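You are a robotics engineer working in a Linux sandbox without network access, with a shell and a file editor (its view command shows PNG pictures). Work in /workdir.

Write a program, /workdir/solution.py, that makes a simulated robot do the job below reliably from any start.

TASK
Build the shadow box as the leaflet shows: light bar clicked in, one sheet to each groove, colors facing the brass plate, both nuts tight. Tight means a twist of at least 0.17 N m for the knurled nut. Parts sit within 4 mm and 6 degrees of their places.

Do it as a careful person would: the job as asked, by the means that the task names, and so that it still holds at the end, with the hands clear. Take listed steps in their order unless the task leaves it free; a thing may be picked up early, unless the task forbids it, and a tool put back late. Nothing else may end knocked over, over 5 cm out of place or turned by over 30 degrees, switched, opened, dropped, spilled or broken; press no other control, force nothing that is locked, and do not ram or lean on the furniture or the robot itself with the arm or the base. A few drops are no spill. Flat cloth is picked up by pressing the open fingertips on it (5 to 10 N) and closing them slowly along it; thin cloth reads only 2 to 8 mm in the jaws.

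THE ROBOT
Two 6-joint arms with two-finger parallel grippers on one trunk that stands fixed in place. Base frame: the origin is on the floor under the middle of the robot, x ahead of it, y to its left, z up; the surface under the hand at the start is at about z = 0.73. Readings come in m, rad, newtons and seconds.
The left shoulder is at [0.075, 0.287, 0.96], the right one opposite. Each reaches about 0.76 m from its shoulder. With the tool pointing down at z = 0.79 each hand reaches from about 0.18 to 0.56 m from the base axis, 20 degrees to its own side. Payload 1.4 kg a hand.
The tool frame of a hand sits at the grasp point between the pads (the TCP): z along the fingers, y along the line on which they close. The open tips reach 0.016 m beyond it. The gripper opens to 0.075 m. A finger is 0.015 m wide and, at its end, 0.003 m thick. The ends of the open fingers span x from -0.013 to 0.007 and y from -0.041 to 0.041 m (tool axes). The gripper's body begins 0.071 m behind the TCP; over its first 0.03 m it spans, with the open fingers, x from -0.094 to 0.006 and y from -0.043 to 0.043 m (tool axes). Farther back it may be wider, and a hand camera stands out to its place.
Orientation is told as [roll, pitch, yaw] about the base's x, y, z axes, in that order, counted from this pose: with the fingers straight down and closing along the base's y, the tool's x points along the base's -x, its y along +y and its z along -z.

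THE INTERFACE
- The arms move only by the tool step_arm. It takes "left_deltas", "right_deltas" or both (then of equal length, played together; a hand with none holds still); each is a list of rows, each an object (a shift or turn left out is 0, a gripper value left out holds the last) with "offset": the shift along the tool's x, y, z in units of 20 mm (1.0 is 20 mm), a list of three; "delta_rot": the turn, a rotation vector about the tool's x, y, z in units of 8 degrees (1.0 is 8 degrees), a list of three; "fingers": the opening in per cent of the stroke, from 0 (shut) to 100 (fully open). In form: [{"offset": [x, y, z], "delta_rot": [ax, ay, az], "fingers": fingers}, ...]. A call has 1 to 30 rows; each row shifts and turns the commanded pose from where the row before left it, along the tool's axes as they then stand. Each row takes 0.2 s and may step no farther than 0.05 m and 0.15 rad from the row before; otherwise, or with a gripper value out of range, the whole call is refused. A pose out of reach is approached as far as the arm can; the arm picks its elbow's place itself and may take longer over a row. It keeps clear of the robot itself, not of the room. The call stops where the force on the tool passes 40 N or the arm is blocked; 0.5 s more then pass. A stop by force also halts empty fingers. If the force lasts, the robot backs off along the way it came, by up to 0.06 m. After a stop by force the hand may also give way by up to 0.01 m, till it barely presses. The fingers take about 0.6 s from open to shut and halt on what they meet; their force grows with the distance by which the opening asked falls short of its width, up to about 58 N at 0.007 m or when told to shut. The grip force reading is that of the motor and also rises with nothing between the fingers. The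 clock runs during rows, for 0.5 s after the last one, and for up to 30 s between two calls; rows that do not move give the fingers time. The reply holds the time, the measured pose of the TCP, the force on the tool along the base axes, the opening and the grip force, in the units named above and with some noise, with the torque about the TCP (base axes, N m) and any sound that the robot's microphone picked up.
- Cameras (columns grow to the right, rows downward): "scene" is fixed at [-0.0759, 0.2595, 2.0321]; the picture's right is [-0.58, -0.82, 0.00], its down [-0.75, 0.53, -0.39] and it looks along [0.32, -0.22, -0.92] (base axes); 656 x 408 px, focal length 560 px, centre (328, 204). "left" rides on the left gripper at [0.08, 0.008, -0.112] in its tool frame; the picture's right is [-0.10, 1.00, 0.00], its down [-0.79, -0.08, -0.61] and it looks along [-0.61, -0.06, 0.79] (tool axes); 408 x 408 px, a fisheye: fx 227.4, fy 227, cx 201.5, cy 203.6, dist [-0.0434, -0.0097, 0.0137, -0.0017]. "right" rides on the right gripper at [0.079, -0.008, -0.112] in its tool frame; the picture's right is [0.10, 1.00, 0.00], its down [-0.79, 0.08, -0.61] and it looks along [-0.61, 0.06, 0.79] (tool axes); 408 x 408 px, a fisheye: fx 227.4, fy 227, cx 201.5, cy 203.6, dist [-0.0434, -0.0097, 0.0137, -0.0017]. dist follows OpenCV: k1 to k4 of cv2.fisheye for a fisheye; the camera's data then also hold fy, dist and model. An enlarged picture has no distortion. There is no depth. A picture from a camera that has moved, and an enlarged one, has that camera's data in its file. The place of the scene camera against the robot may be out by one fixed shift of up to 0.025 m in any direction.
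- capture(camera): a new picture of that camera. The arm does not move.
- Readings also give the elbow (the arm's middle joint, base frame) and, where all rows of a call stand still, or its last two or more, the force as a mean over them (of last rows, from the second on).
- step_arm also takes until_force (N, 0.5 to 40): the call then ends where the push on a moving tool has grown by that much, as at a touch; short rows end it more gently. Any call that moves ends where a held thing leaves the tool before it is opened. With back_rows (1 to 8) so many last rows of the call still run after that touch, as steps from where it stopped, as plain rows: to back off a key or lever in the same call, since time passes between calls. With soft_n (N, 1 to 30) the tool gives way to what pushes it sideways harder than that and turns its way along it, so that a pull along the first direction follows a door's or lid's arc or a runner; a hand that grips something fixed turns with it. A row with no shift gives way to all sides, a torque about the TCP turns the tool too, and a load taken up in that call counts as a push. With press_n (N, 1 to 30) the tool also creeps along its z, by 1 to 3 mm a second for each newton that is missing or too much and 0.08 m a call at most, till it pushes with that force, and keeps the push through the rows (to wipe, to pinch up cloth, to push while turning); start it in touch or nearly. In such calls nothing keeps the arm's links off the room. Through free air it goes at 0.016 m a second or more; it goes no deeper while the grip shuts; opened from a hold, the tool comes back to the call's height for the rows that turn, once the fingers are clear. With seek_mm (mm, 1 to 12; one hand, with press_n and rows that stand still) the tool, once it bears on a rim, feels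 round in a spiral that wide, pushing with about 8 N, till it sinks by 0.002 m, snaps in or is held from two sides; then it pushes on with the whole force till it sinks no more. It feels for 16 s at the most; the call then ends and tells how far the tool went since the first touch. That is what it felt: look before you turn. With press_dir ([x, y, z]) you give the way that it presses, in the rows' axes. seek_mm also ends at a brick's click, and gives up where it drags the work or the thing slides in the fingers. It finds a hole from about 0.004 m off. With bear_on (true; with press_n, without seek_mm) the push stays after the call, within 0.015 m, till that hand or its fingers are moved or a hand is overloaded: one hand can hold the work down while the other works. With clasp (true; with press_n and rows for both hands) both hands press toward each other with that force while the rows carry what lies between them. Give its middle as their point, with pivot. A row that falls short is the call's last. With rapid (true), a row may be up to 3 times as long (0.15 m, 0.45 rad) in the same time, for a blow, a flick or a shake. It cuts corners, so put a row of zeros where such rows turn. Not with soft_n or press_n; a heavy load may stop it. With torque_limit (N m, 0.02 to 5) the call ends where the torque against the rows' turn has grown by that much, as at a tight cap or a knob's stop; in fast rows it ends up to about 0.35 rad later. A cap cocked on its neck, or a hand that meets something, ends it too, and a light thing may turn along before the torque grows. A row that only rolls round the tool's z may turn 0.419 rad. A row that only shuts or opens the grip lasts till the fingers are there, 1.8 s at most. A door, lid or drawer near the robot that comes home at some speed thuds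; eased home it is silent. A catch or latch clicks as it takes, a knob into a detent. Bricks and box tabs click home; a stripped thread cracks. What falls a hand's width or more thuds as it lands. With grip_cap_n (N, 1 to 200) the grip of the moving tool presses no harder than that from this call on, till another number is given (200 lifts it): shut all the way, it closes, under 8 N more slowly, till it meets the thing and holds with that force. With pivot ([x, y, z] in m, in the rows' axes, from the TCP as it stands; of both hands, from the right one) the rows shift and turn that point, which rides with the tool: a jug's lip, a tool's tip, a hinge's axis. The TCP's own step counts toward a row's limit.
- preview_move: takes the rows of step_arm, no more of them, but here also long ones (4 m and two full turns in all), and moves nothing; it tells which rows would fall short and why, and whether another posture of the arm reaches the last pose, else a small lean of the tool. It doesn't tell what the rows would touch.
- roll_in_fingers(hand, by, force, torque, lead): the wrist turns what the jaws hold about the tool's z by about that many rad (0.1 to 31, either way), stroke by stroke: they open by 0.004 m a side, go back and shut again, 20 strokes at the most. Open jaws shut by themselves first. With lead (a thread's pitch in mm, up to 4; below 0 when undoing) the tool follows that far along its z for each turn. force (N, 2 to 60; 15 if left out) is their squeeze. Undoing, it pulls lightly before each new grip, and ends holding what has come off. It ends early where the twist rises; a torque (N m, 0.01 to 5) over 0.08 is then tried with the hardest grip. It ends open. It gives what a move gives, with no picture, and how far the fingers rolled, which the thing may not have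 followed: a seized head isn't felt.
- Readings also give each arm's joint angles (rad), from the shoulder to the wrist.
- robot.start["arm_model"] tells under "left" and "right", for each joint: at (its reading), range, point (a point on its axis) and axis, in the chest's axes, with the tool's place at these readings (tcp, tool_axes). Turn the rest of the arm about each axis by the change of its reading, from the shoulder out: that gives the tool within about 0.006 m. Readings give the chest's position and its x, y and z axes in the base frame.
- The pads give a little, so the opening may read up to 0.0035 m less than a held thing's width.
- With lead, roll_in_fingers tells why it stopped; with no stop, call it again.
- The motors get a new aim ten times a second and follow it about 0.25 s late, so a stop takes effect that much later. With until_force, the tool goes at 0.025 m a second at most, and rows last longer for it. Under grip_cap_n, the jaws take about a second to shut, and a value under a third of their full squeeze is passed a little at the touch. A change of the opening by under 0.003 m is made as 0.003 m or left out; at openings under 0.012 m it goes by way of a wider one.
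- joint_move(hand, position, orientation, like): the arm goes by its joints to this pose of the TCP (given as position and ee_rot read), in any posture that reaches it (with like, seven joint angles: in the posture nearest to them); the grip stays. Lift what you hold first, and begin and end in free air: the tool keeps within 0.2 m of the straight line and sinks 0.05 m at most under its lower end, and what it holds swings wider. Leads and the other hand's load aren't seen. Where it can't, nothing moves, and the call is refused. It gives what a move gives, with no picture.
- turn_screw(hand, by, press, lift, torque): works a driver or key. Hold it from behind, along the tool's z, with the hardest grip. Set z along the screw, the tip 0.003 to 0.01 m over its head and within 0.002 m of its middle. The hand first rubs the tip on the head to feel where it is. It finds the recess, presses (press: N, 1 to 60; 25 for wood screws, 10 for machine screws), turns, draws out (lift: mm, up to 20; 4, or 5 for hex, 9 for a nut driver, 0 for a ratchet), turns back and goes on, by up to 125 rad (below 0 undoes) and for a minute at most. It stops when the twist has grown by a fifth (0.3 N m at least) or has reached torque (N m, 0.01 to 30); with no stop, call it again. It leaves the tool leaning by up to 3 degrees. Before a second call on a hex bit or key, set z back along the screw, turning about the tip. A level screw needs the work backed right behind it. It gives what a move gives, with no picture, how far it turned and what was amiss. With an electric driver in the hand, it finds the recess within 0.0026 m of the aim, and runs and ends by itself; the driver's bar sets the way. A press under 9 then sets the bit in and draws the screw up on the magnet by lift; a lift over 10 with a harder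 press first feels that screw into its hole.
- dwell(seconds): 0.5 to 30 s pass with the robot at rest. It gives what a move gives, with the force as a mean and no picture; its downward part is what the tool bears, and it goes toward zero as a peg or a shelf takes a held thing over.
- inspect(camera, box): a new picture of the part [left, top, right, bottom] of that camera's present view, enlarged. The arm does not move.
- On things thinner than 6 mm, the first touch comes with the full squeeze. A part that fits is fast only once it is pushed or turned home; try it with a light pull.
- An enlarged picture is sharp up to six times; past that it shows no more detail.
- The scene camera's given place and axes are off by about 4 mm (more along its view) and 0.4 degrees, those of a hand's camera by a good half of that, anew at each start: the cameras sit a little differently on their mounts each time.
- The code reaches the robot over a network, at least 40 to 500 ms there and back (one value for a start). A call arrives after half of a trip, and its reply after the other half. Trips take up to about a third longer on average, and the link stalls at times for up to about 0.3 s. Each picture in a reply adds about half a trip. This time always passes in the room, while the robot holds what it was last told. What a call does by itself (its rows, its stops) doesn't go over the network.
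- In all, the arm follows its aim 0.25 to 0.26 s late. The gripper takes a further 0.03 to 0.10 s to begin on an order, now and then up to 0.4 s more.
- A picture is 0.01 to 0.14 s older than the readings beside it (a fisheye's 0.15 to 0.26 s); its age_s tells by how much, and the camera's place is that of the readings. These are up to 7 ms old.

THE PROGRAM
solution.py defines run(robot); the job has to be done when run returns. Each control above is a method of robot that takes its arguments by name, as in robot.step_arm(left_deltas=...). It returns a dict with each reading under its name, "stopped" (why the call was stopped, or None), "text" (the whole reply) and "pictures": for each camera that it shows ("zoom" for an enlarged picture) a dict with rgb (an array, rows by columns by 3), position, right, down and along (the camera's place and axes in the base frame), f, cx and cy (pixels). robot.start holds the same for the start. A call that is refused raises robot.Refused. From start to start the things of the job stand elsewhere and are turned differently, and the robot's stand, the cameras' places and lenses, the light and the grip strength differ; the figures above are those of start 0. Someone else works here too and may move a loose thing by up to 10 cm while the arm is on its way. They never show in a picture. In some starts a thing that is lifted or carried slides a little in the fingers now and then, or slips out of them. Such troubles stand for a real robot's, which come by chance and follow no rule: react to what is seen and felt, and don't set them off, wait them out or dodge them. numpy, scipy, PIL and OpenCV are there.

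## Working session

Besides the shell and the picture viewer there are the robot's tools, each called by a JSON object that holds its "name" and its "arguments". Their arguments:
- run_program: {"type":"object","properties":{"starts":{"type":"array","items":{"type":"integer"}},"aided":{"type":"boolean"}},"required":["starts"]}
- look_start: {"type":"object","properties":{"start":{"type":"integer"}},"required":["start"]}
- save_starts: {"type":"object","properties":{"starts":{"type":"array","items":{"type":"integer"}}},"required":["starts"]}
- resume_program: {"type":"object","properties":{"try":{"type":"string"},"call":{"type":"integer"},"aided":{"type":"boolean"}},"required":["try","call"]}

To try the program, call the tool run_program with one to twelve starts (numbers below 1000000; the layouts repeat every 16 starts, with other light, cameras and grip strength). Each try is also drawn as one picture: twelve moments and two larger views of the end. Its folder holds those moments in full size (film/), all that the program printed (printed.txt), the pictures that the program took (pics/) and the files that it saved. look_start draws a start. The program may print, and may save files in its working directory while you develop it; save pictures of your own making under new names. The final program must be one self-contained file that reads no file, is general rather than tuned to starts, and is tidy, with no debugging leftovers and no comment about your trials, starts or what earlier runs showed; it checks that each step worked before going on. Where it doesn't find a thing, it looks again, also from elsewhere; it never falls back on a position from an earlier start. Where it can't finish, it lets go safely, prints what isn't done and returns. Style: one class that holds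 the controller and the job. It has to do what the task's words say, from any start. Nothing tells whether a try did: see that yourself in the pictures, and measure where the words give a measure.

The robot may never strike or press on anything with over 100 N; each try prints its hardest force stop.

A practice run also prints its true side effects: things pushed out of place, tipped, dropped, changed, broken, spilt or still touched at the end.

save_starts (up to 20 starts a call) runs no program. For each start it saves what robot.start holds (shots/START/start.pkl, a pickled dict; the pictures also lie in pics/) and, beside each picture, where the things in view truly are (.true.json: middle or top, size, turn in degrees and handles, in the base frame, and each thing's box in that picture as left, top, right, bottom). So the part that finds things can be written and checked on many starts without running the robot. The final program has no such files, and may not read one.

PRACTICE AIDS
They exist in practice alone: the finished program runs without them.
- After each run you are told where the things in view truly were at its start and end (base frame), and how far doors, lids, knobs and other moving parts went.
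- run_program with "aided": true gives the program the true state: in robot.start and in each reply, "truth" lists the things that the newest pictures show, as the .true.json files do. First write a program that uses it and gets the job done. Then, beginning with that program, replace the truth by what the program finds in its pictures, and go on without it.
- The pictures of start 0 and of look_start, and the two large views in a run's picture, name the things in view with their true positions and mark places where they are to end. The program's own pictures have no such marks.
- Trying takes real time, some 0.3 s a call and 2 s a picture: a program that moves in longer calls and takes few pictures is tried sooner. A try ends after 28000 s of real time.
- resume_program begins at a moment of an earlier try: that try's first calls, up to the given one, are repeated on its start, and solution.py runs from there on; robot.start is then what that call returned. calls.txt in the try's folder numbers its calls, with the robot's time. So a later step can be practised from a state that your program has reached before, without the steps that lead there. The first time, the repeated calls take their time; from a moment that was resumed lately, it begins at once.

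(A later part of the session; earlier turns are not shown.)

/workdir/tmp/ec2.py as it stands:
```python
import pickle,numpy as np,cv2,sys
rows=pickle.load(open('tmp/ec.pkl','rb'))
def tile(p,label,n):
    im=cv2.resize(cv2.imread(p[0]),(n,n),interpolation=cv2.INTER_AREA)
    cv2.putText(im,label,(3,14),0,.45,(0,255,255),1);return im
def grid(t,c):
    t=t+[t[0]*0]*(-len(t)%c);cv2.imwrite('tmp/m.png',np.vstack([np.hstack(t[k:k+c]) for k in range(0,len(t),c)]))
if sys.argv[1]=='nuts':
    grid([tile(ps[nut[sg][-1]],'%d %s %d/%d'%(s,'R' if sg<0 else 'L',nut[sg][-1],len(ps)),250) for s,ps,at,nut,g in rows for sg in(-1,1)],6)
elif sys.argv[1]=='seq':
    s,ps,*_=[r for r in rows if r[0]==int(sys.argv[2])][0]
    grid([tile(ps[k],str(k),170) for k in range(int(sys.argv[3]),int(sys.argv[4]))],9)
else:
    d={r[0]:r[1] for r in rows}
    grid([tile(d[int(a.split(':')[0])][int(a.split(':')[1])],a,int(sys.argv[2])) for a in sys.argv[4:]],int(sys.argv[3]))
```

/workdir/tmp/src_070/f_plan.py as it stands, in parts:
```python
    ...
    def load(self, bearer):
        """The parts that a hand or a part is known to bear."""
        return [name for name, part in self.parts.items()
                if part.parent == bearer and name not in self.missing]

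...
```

View /workdir/tmp/m_nuts.png

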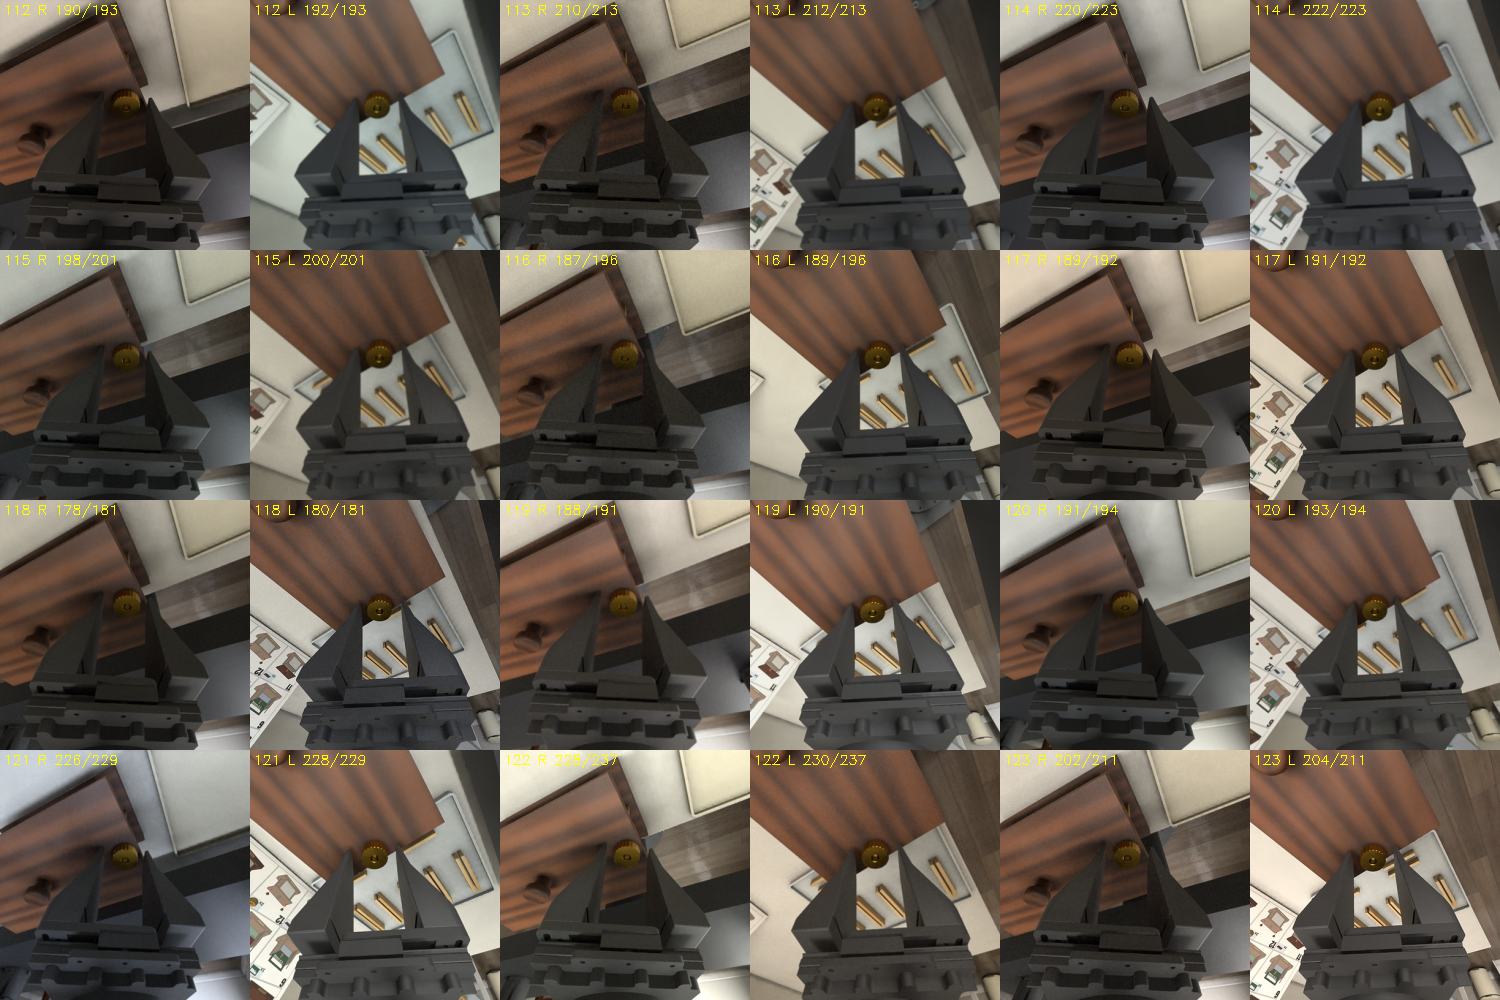

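View /workdir/tmp/m.png

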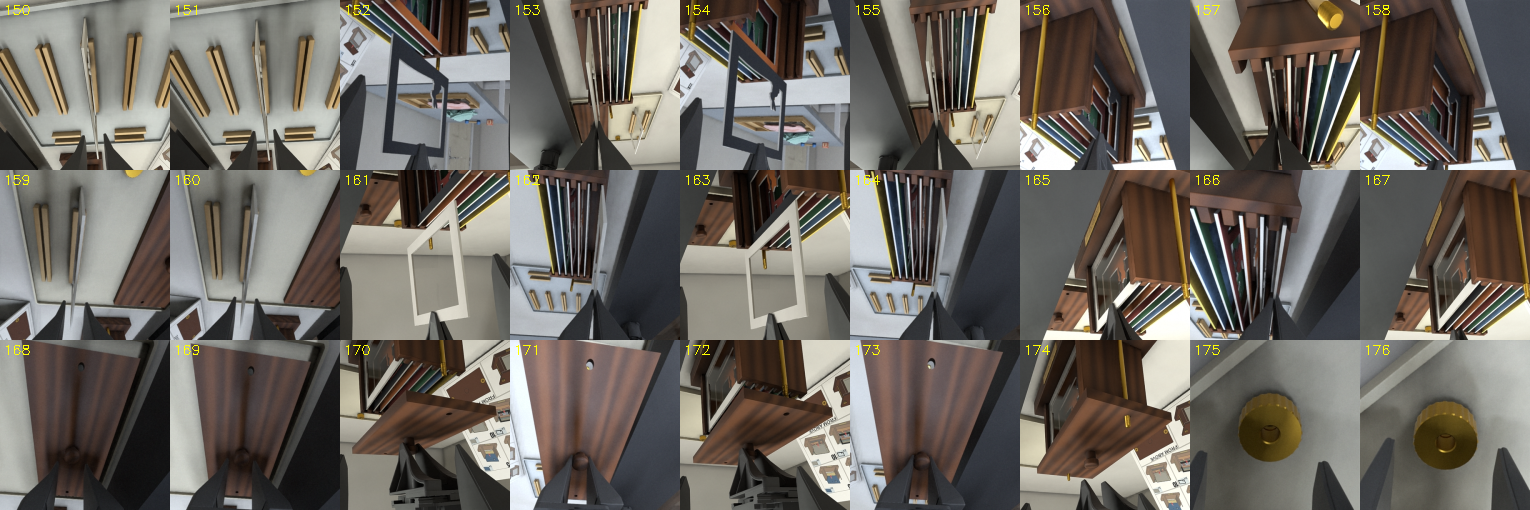

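```bash
cd /workdir && A=""; for p in 112:155 113:177 114:187 115:165 116:154 117:156 118:145 119:155 120:157 121:176 122:195 123:169; do s=${p%:*}; k=${p#*:}; A="$A $s:$((k-10)) $s:$((k-9))"; done; python3 tmp/ec2.py pick 280 6 $A
```

```text
(no output)
```

View /workdir/tmp/m.png

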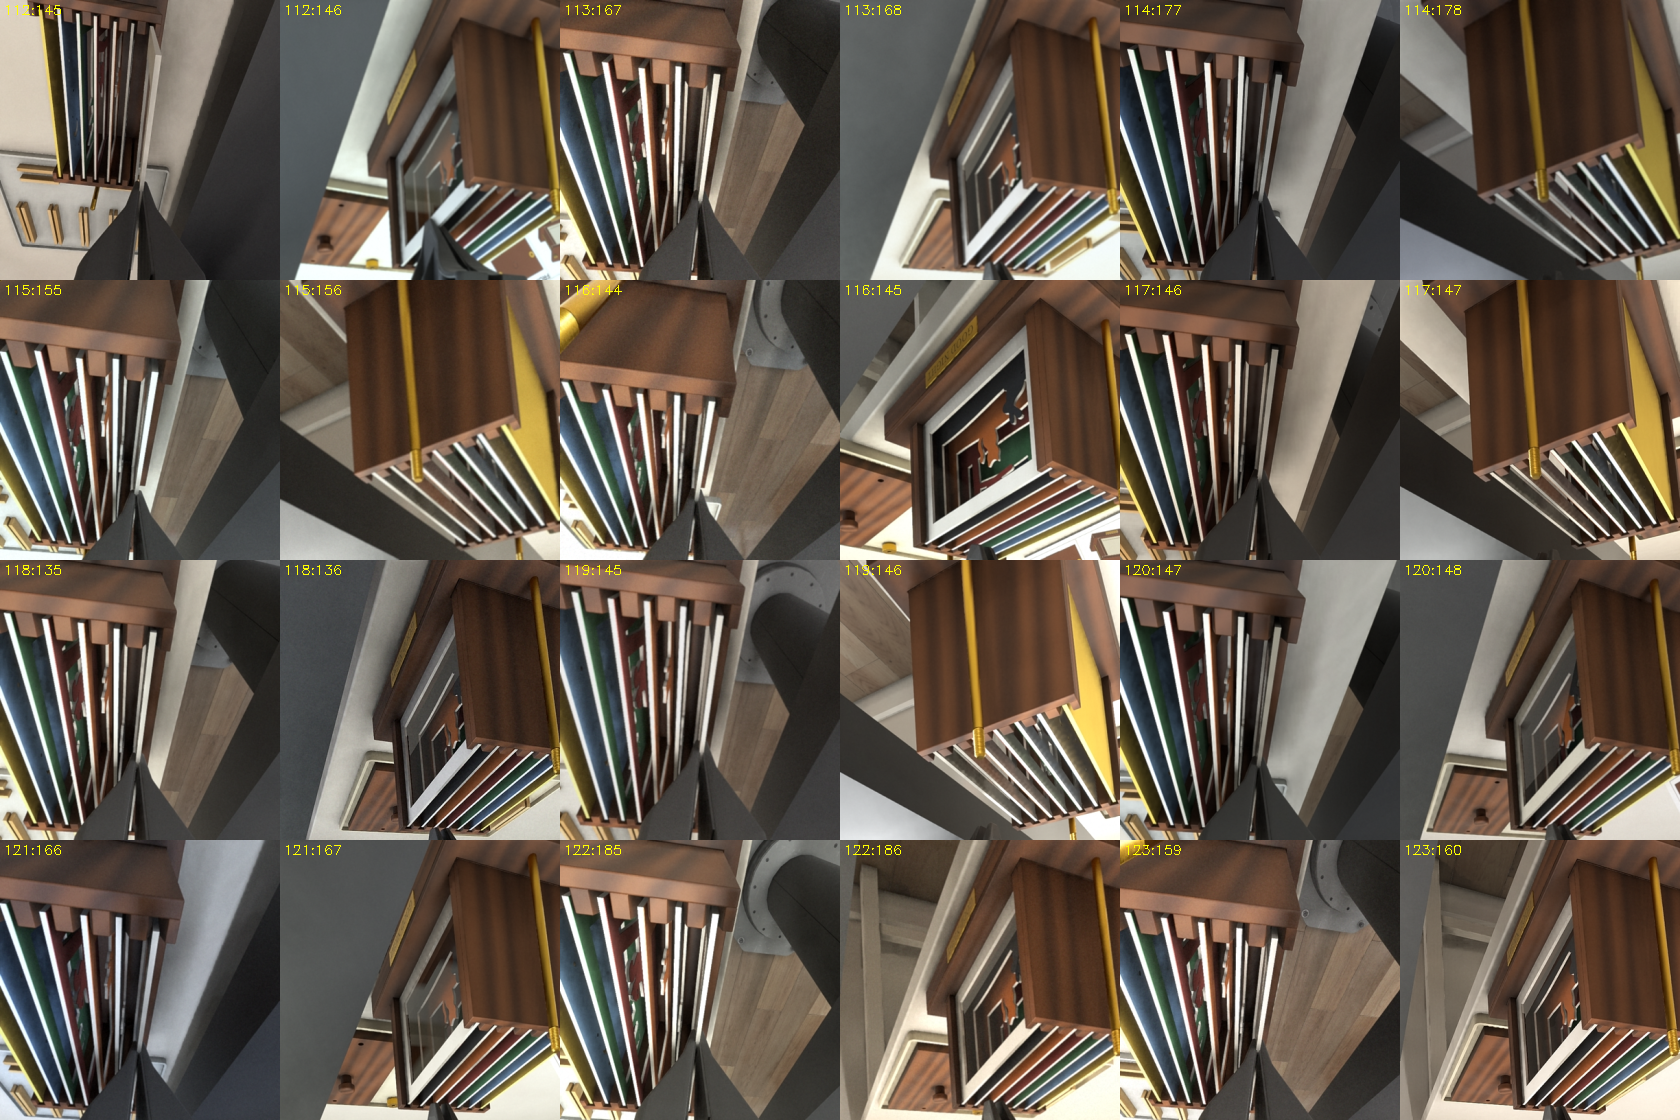

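```bash
cd /workdir && python3 tmp/ec2.py seq 121 186 213 && cp tmp/m.png tmp/m_121.png && python3 - <<'E'
import pickle,numpy as np,cv2
rows=pickle.load(open('tmp/ec.pkl','rb'))
P={112:(.299,-.027),113:(.286,.004),114:(.286,-.032),115:(.289,-.032),116:(.329,-.003),117:(.277,-.082),118:(.299,.002),119:(.287,-.068),120:(.297,-.025),121:(.28,.001),122:(.331,-.031),123:(.326,.029)}
t=[]
for s,ps,*_ in rows:
    x,y=P[s];bar=np.array([x+.035,y,.762])
    def miss(p,t):
        v=t-p[1];return np.linalg.norm(v-p[2]*(v@p[2]))
    ks=[k for k,p in enumerate(ps[:int(.55*len(ps))]) if miss(p,np.array([x,y+.078,.77]))<.035 and p[1][1]>y+.05]
    k=ks[-1] if ks else 0
    im=cv2.resize(cv2.imread(ps[k][0]),(280,280),interpolation=cv2.INTER_AREA);cv2.putText(im,'%d:%d'%(s,k),(3,14),0,.45,(0,255,255),1);t.append(im)
cv2.imwrite('tmp/m.png',np.vstack([np.hstack(t[:6]),np.hstack(t[6:])]))
E
```

```text
(no output)
```

View /workdir/tmp/m_121.png

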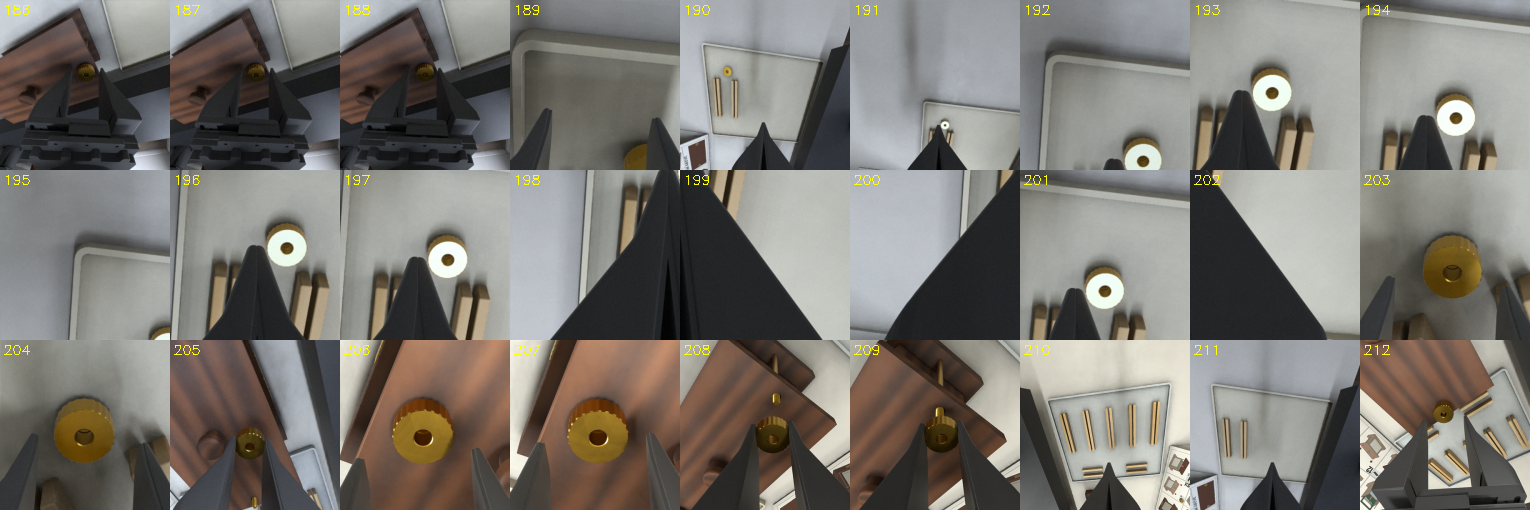

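View /workdir/tmp/m.png

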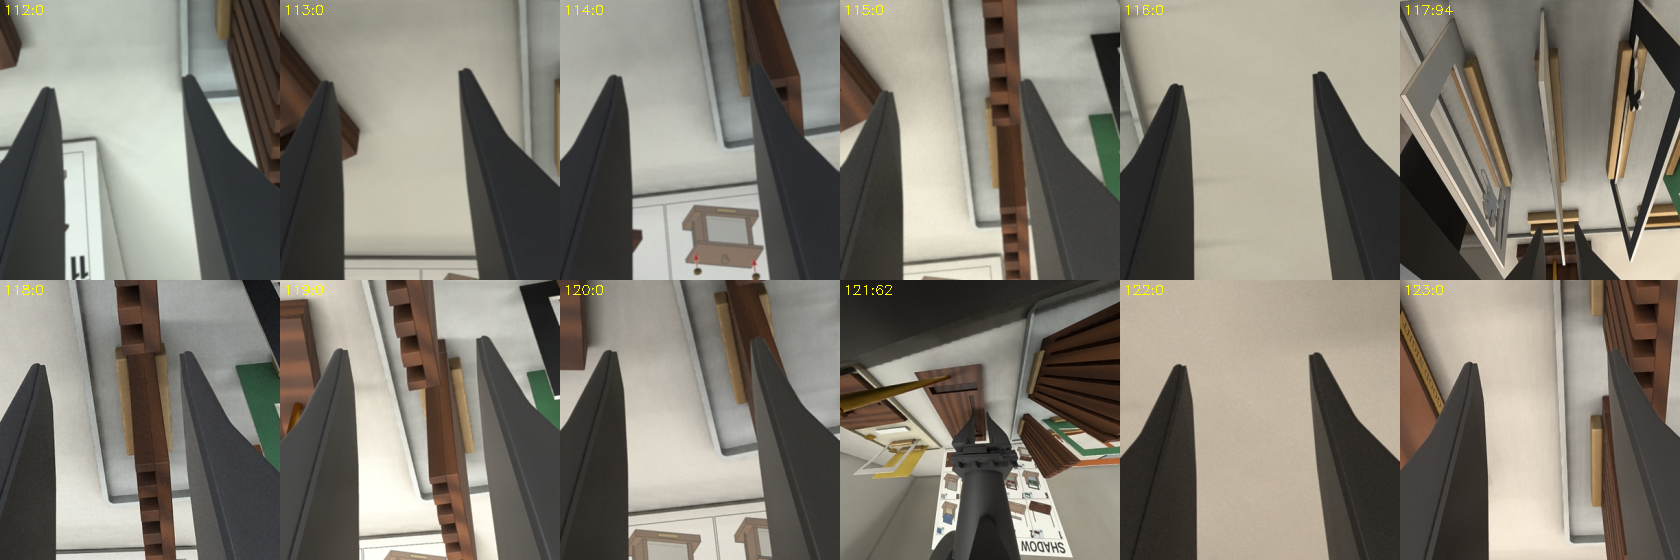

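```bash
cd /workdir && python3 - <<'E'
import pickle,numpy as np,cv2
rows=pickle.load(open('tmp/ec.pkl','rb'))
P={112:(.299,-.027),113:(.286,.004),114:(.286,-.032),115:(.289,-.032),116:(.329,-.003),117:(.277,-.082),118:(.299,.002),119:(.287,-.068),120:(.297,-.025),121:(.28,.001),122:(.331,-.031),123:(.326,.029)}
t=[]
for s,ps,*_ in rows:
    x,y=P[s]
    def miss(p,t):
        v=t-p[1];return np.linalg.norm(v-p[2]*(v@p[2]))
    ks=[k for k,p in enumerate(ps[:int(.55*len(ps))]) if miss(p,np.array([x,y,.80]))<.07]
    print(s,ks)
E
python3 tmp/ec2.py seq 112 45 90
```

```text
112 [46, 49, 52, 53, 102]
113 [67, 71, 74, 75, 76, 77]
114 [4, 5, 6, 7, 75, 76, 78, 82, 84]
115 [48, 49, 50, 54, 58, 60, 96]
116 [4, 5, 6, 7, 39, 40, 41, 42, 48, 49, 50, 51, 99]
117 [4, 5, 6, 7, 12, 13, 14, 15, 47, 48, 50, 53, 54, 55, 56, 92, 101]
118 [39, 43, 45]
119 [43, 52, 55, 56, 57, 58, 94]
120 [37, 38, 39, 40, 41, 42, 46, 50, 52, 54, 56]
121 [60, 61, 62, 63, 70, 71, 72, 73, 112, 121]
122 [12, 13, 14, 15, 73, 82, 89, 91]
123 [2, 3, 55, 61, 62, 63, 64]
```

View /workdir/tmp/m.png

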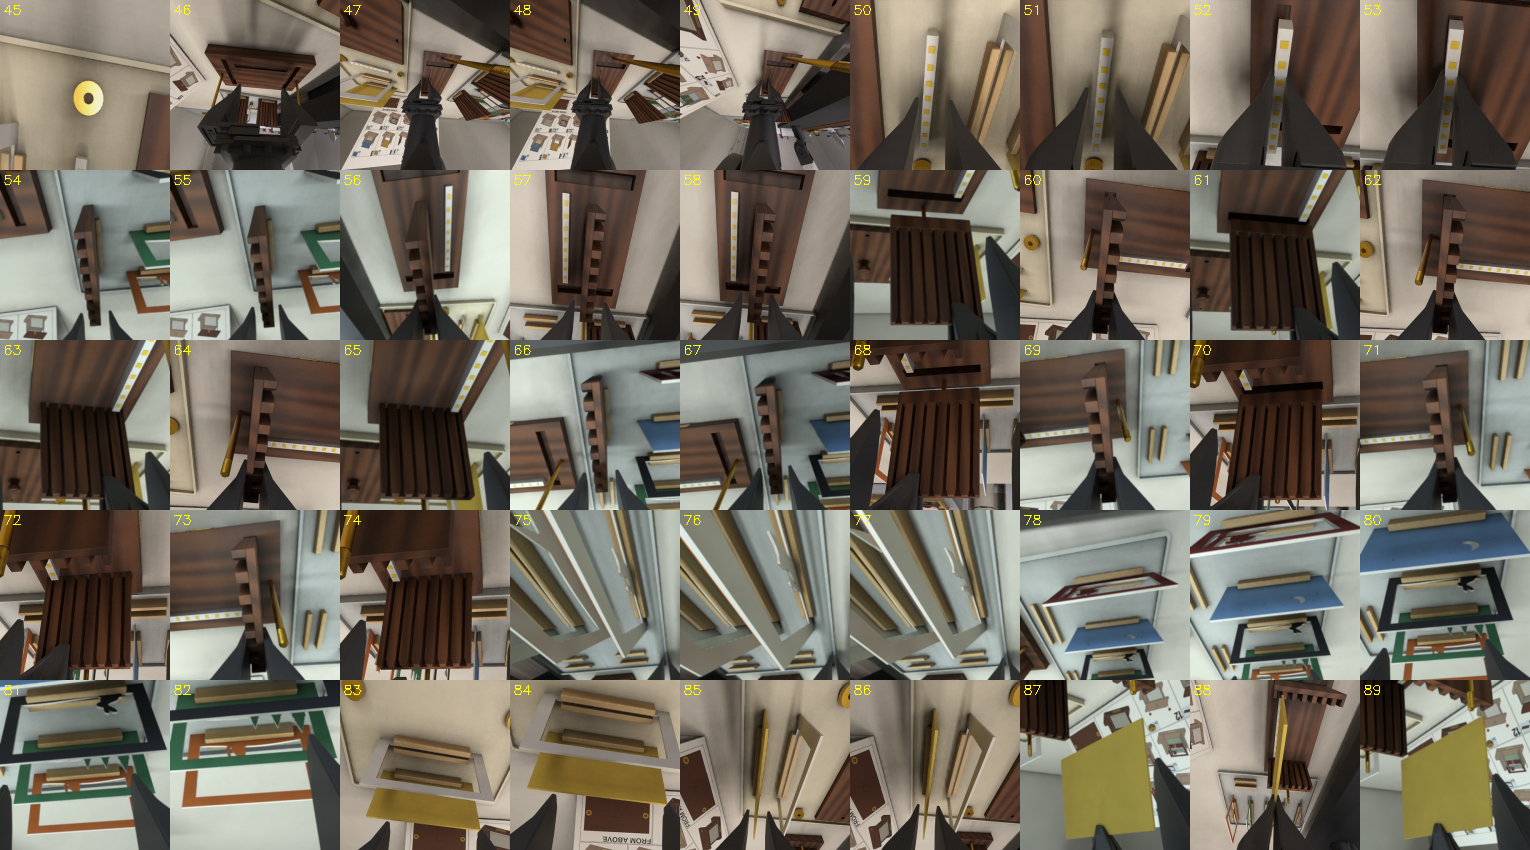

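```bash
cd /workdir && python3 tmp/ec2.py pick 270 6 112:63 113:87 114:94 115:70 116:61 117:66 118:55 119:68 120:66 121:83 122:102 123:74; python3 - <<'E'
import ast,re,collections
src=open('/workdir/solution.py').read();t=ast.parse(src)
words=collections.Counter(re.findall(r'[A-Za-z_]\w*',src))
defs=set()
for n in ast.walk(t):
    if isinstance(n,(ast.FunctionDef,ast.ClassDef)):defs.add(n.name)
    elif isinstance(n,ast.Name) and isinstance(n.ctx,ast.Store):defs.add(n.id)
    elif isinstance(n,ast.alias):defs.add(n.asname or n.name)
    elif isinstance(n,ast.Attribute) and isinstance(n.ctx,ast.Store):defs.add(n.attr)
print('used once:',[d for d in defs if words[d]==1])
for f in ast.walk(t):
    if isinstance(f,ast.FunctionDef):
        loads={n.id for n in ast.walk(f) if isinstance(n,ast.Name) and isinstance(n.ctx,ast.Load)}
        st={n.id for n in ast.walk(f) if isinstance(n,ast.Name) and isinstance(n.ctx,ast.Store)}|{a.arg for a in f.args.args}
        u=st-loads-{'_','self'}
        if u:print(f.name,u)
print([n.name for n in t.body if isinstance(n,ast.ClassDef)], max(map(len,src.splitlines())))
E
grep -n "#" solution.py | grep -v "# ---" | cut -c1-150; grep -n "print(" solution.py; cmp solution.py runs/070_start112/solution.py && echo same
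```

```text
used once: []
['Setback', 'ShadowBoxJob'] 100
116:# How far the arm reaches out round each of arm_points.
384:# A sheet stands only where it was put, but it may fall flat across the racks.
388:# The sheets with their colours, in the order of their grooves from the back.
399:# The shelf that the arms stand on, and their shoulders.
402:# Boxes to keep clear of: the robot's chest, and with it the table, the shelf and the robot's back.
405:# The leaning leaflet as a flight of steps, measured from midway between the trays.
576:# An arm's errors: joint zeros, sag per N m, its base, its camera's mount, and what is left.
585:# What makes an arm lag its aim, in the order of lag_terms.
589:# The shares of a shape's edges that a picture has to show: to follow it, and to find it anew.
591:# A nut's pitch, the twist that makes it tight, what the joints add to that, and the push on it.
2150:                print(f"Setback: {setback}.")
2172:            print("Not done: " + ", ".join(title for title, _ in steps) + ".")
2174:            print("The shadow box is built.")
same
```

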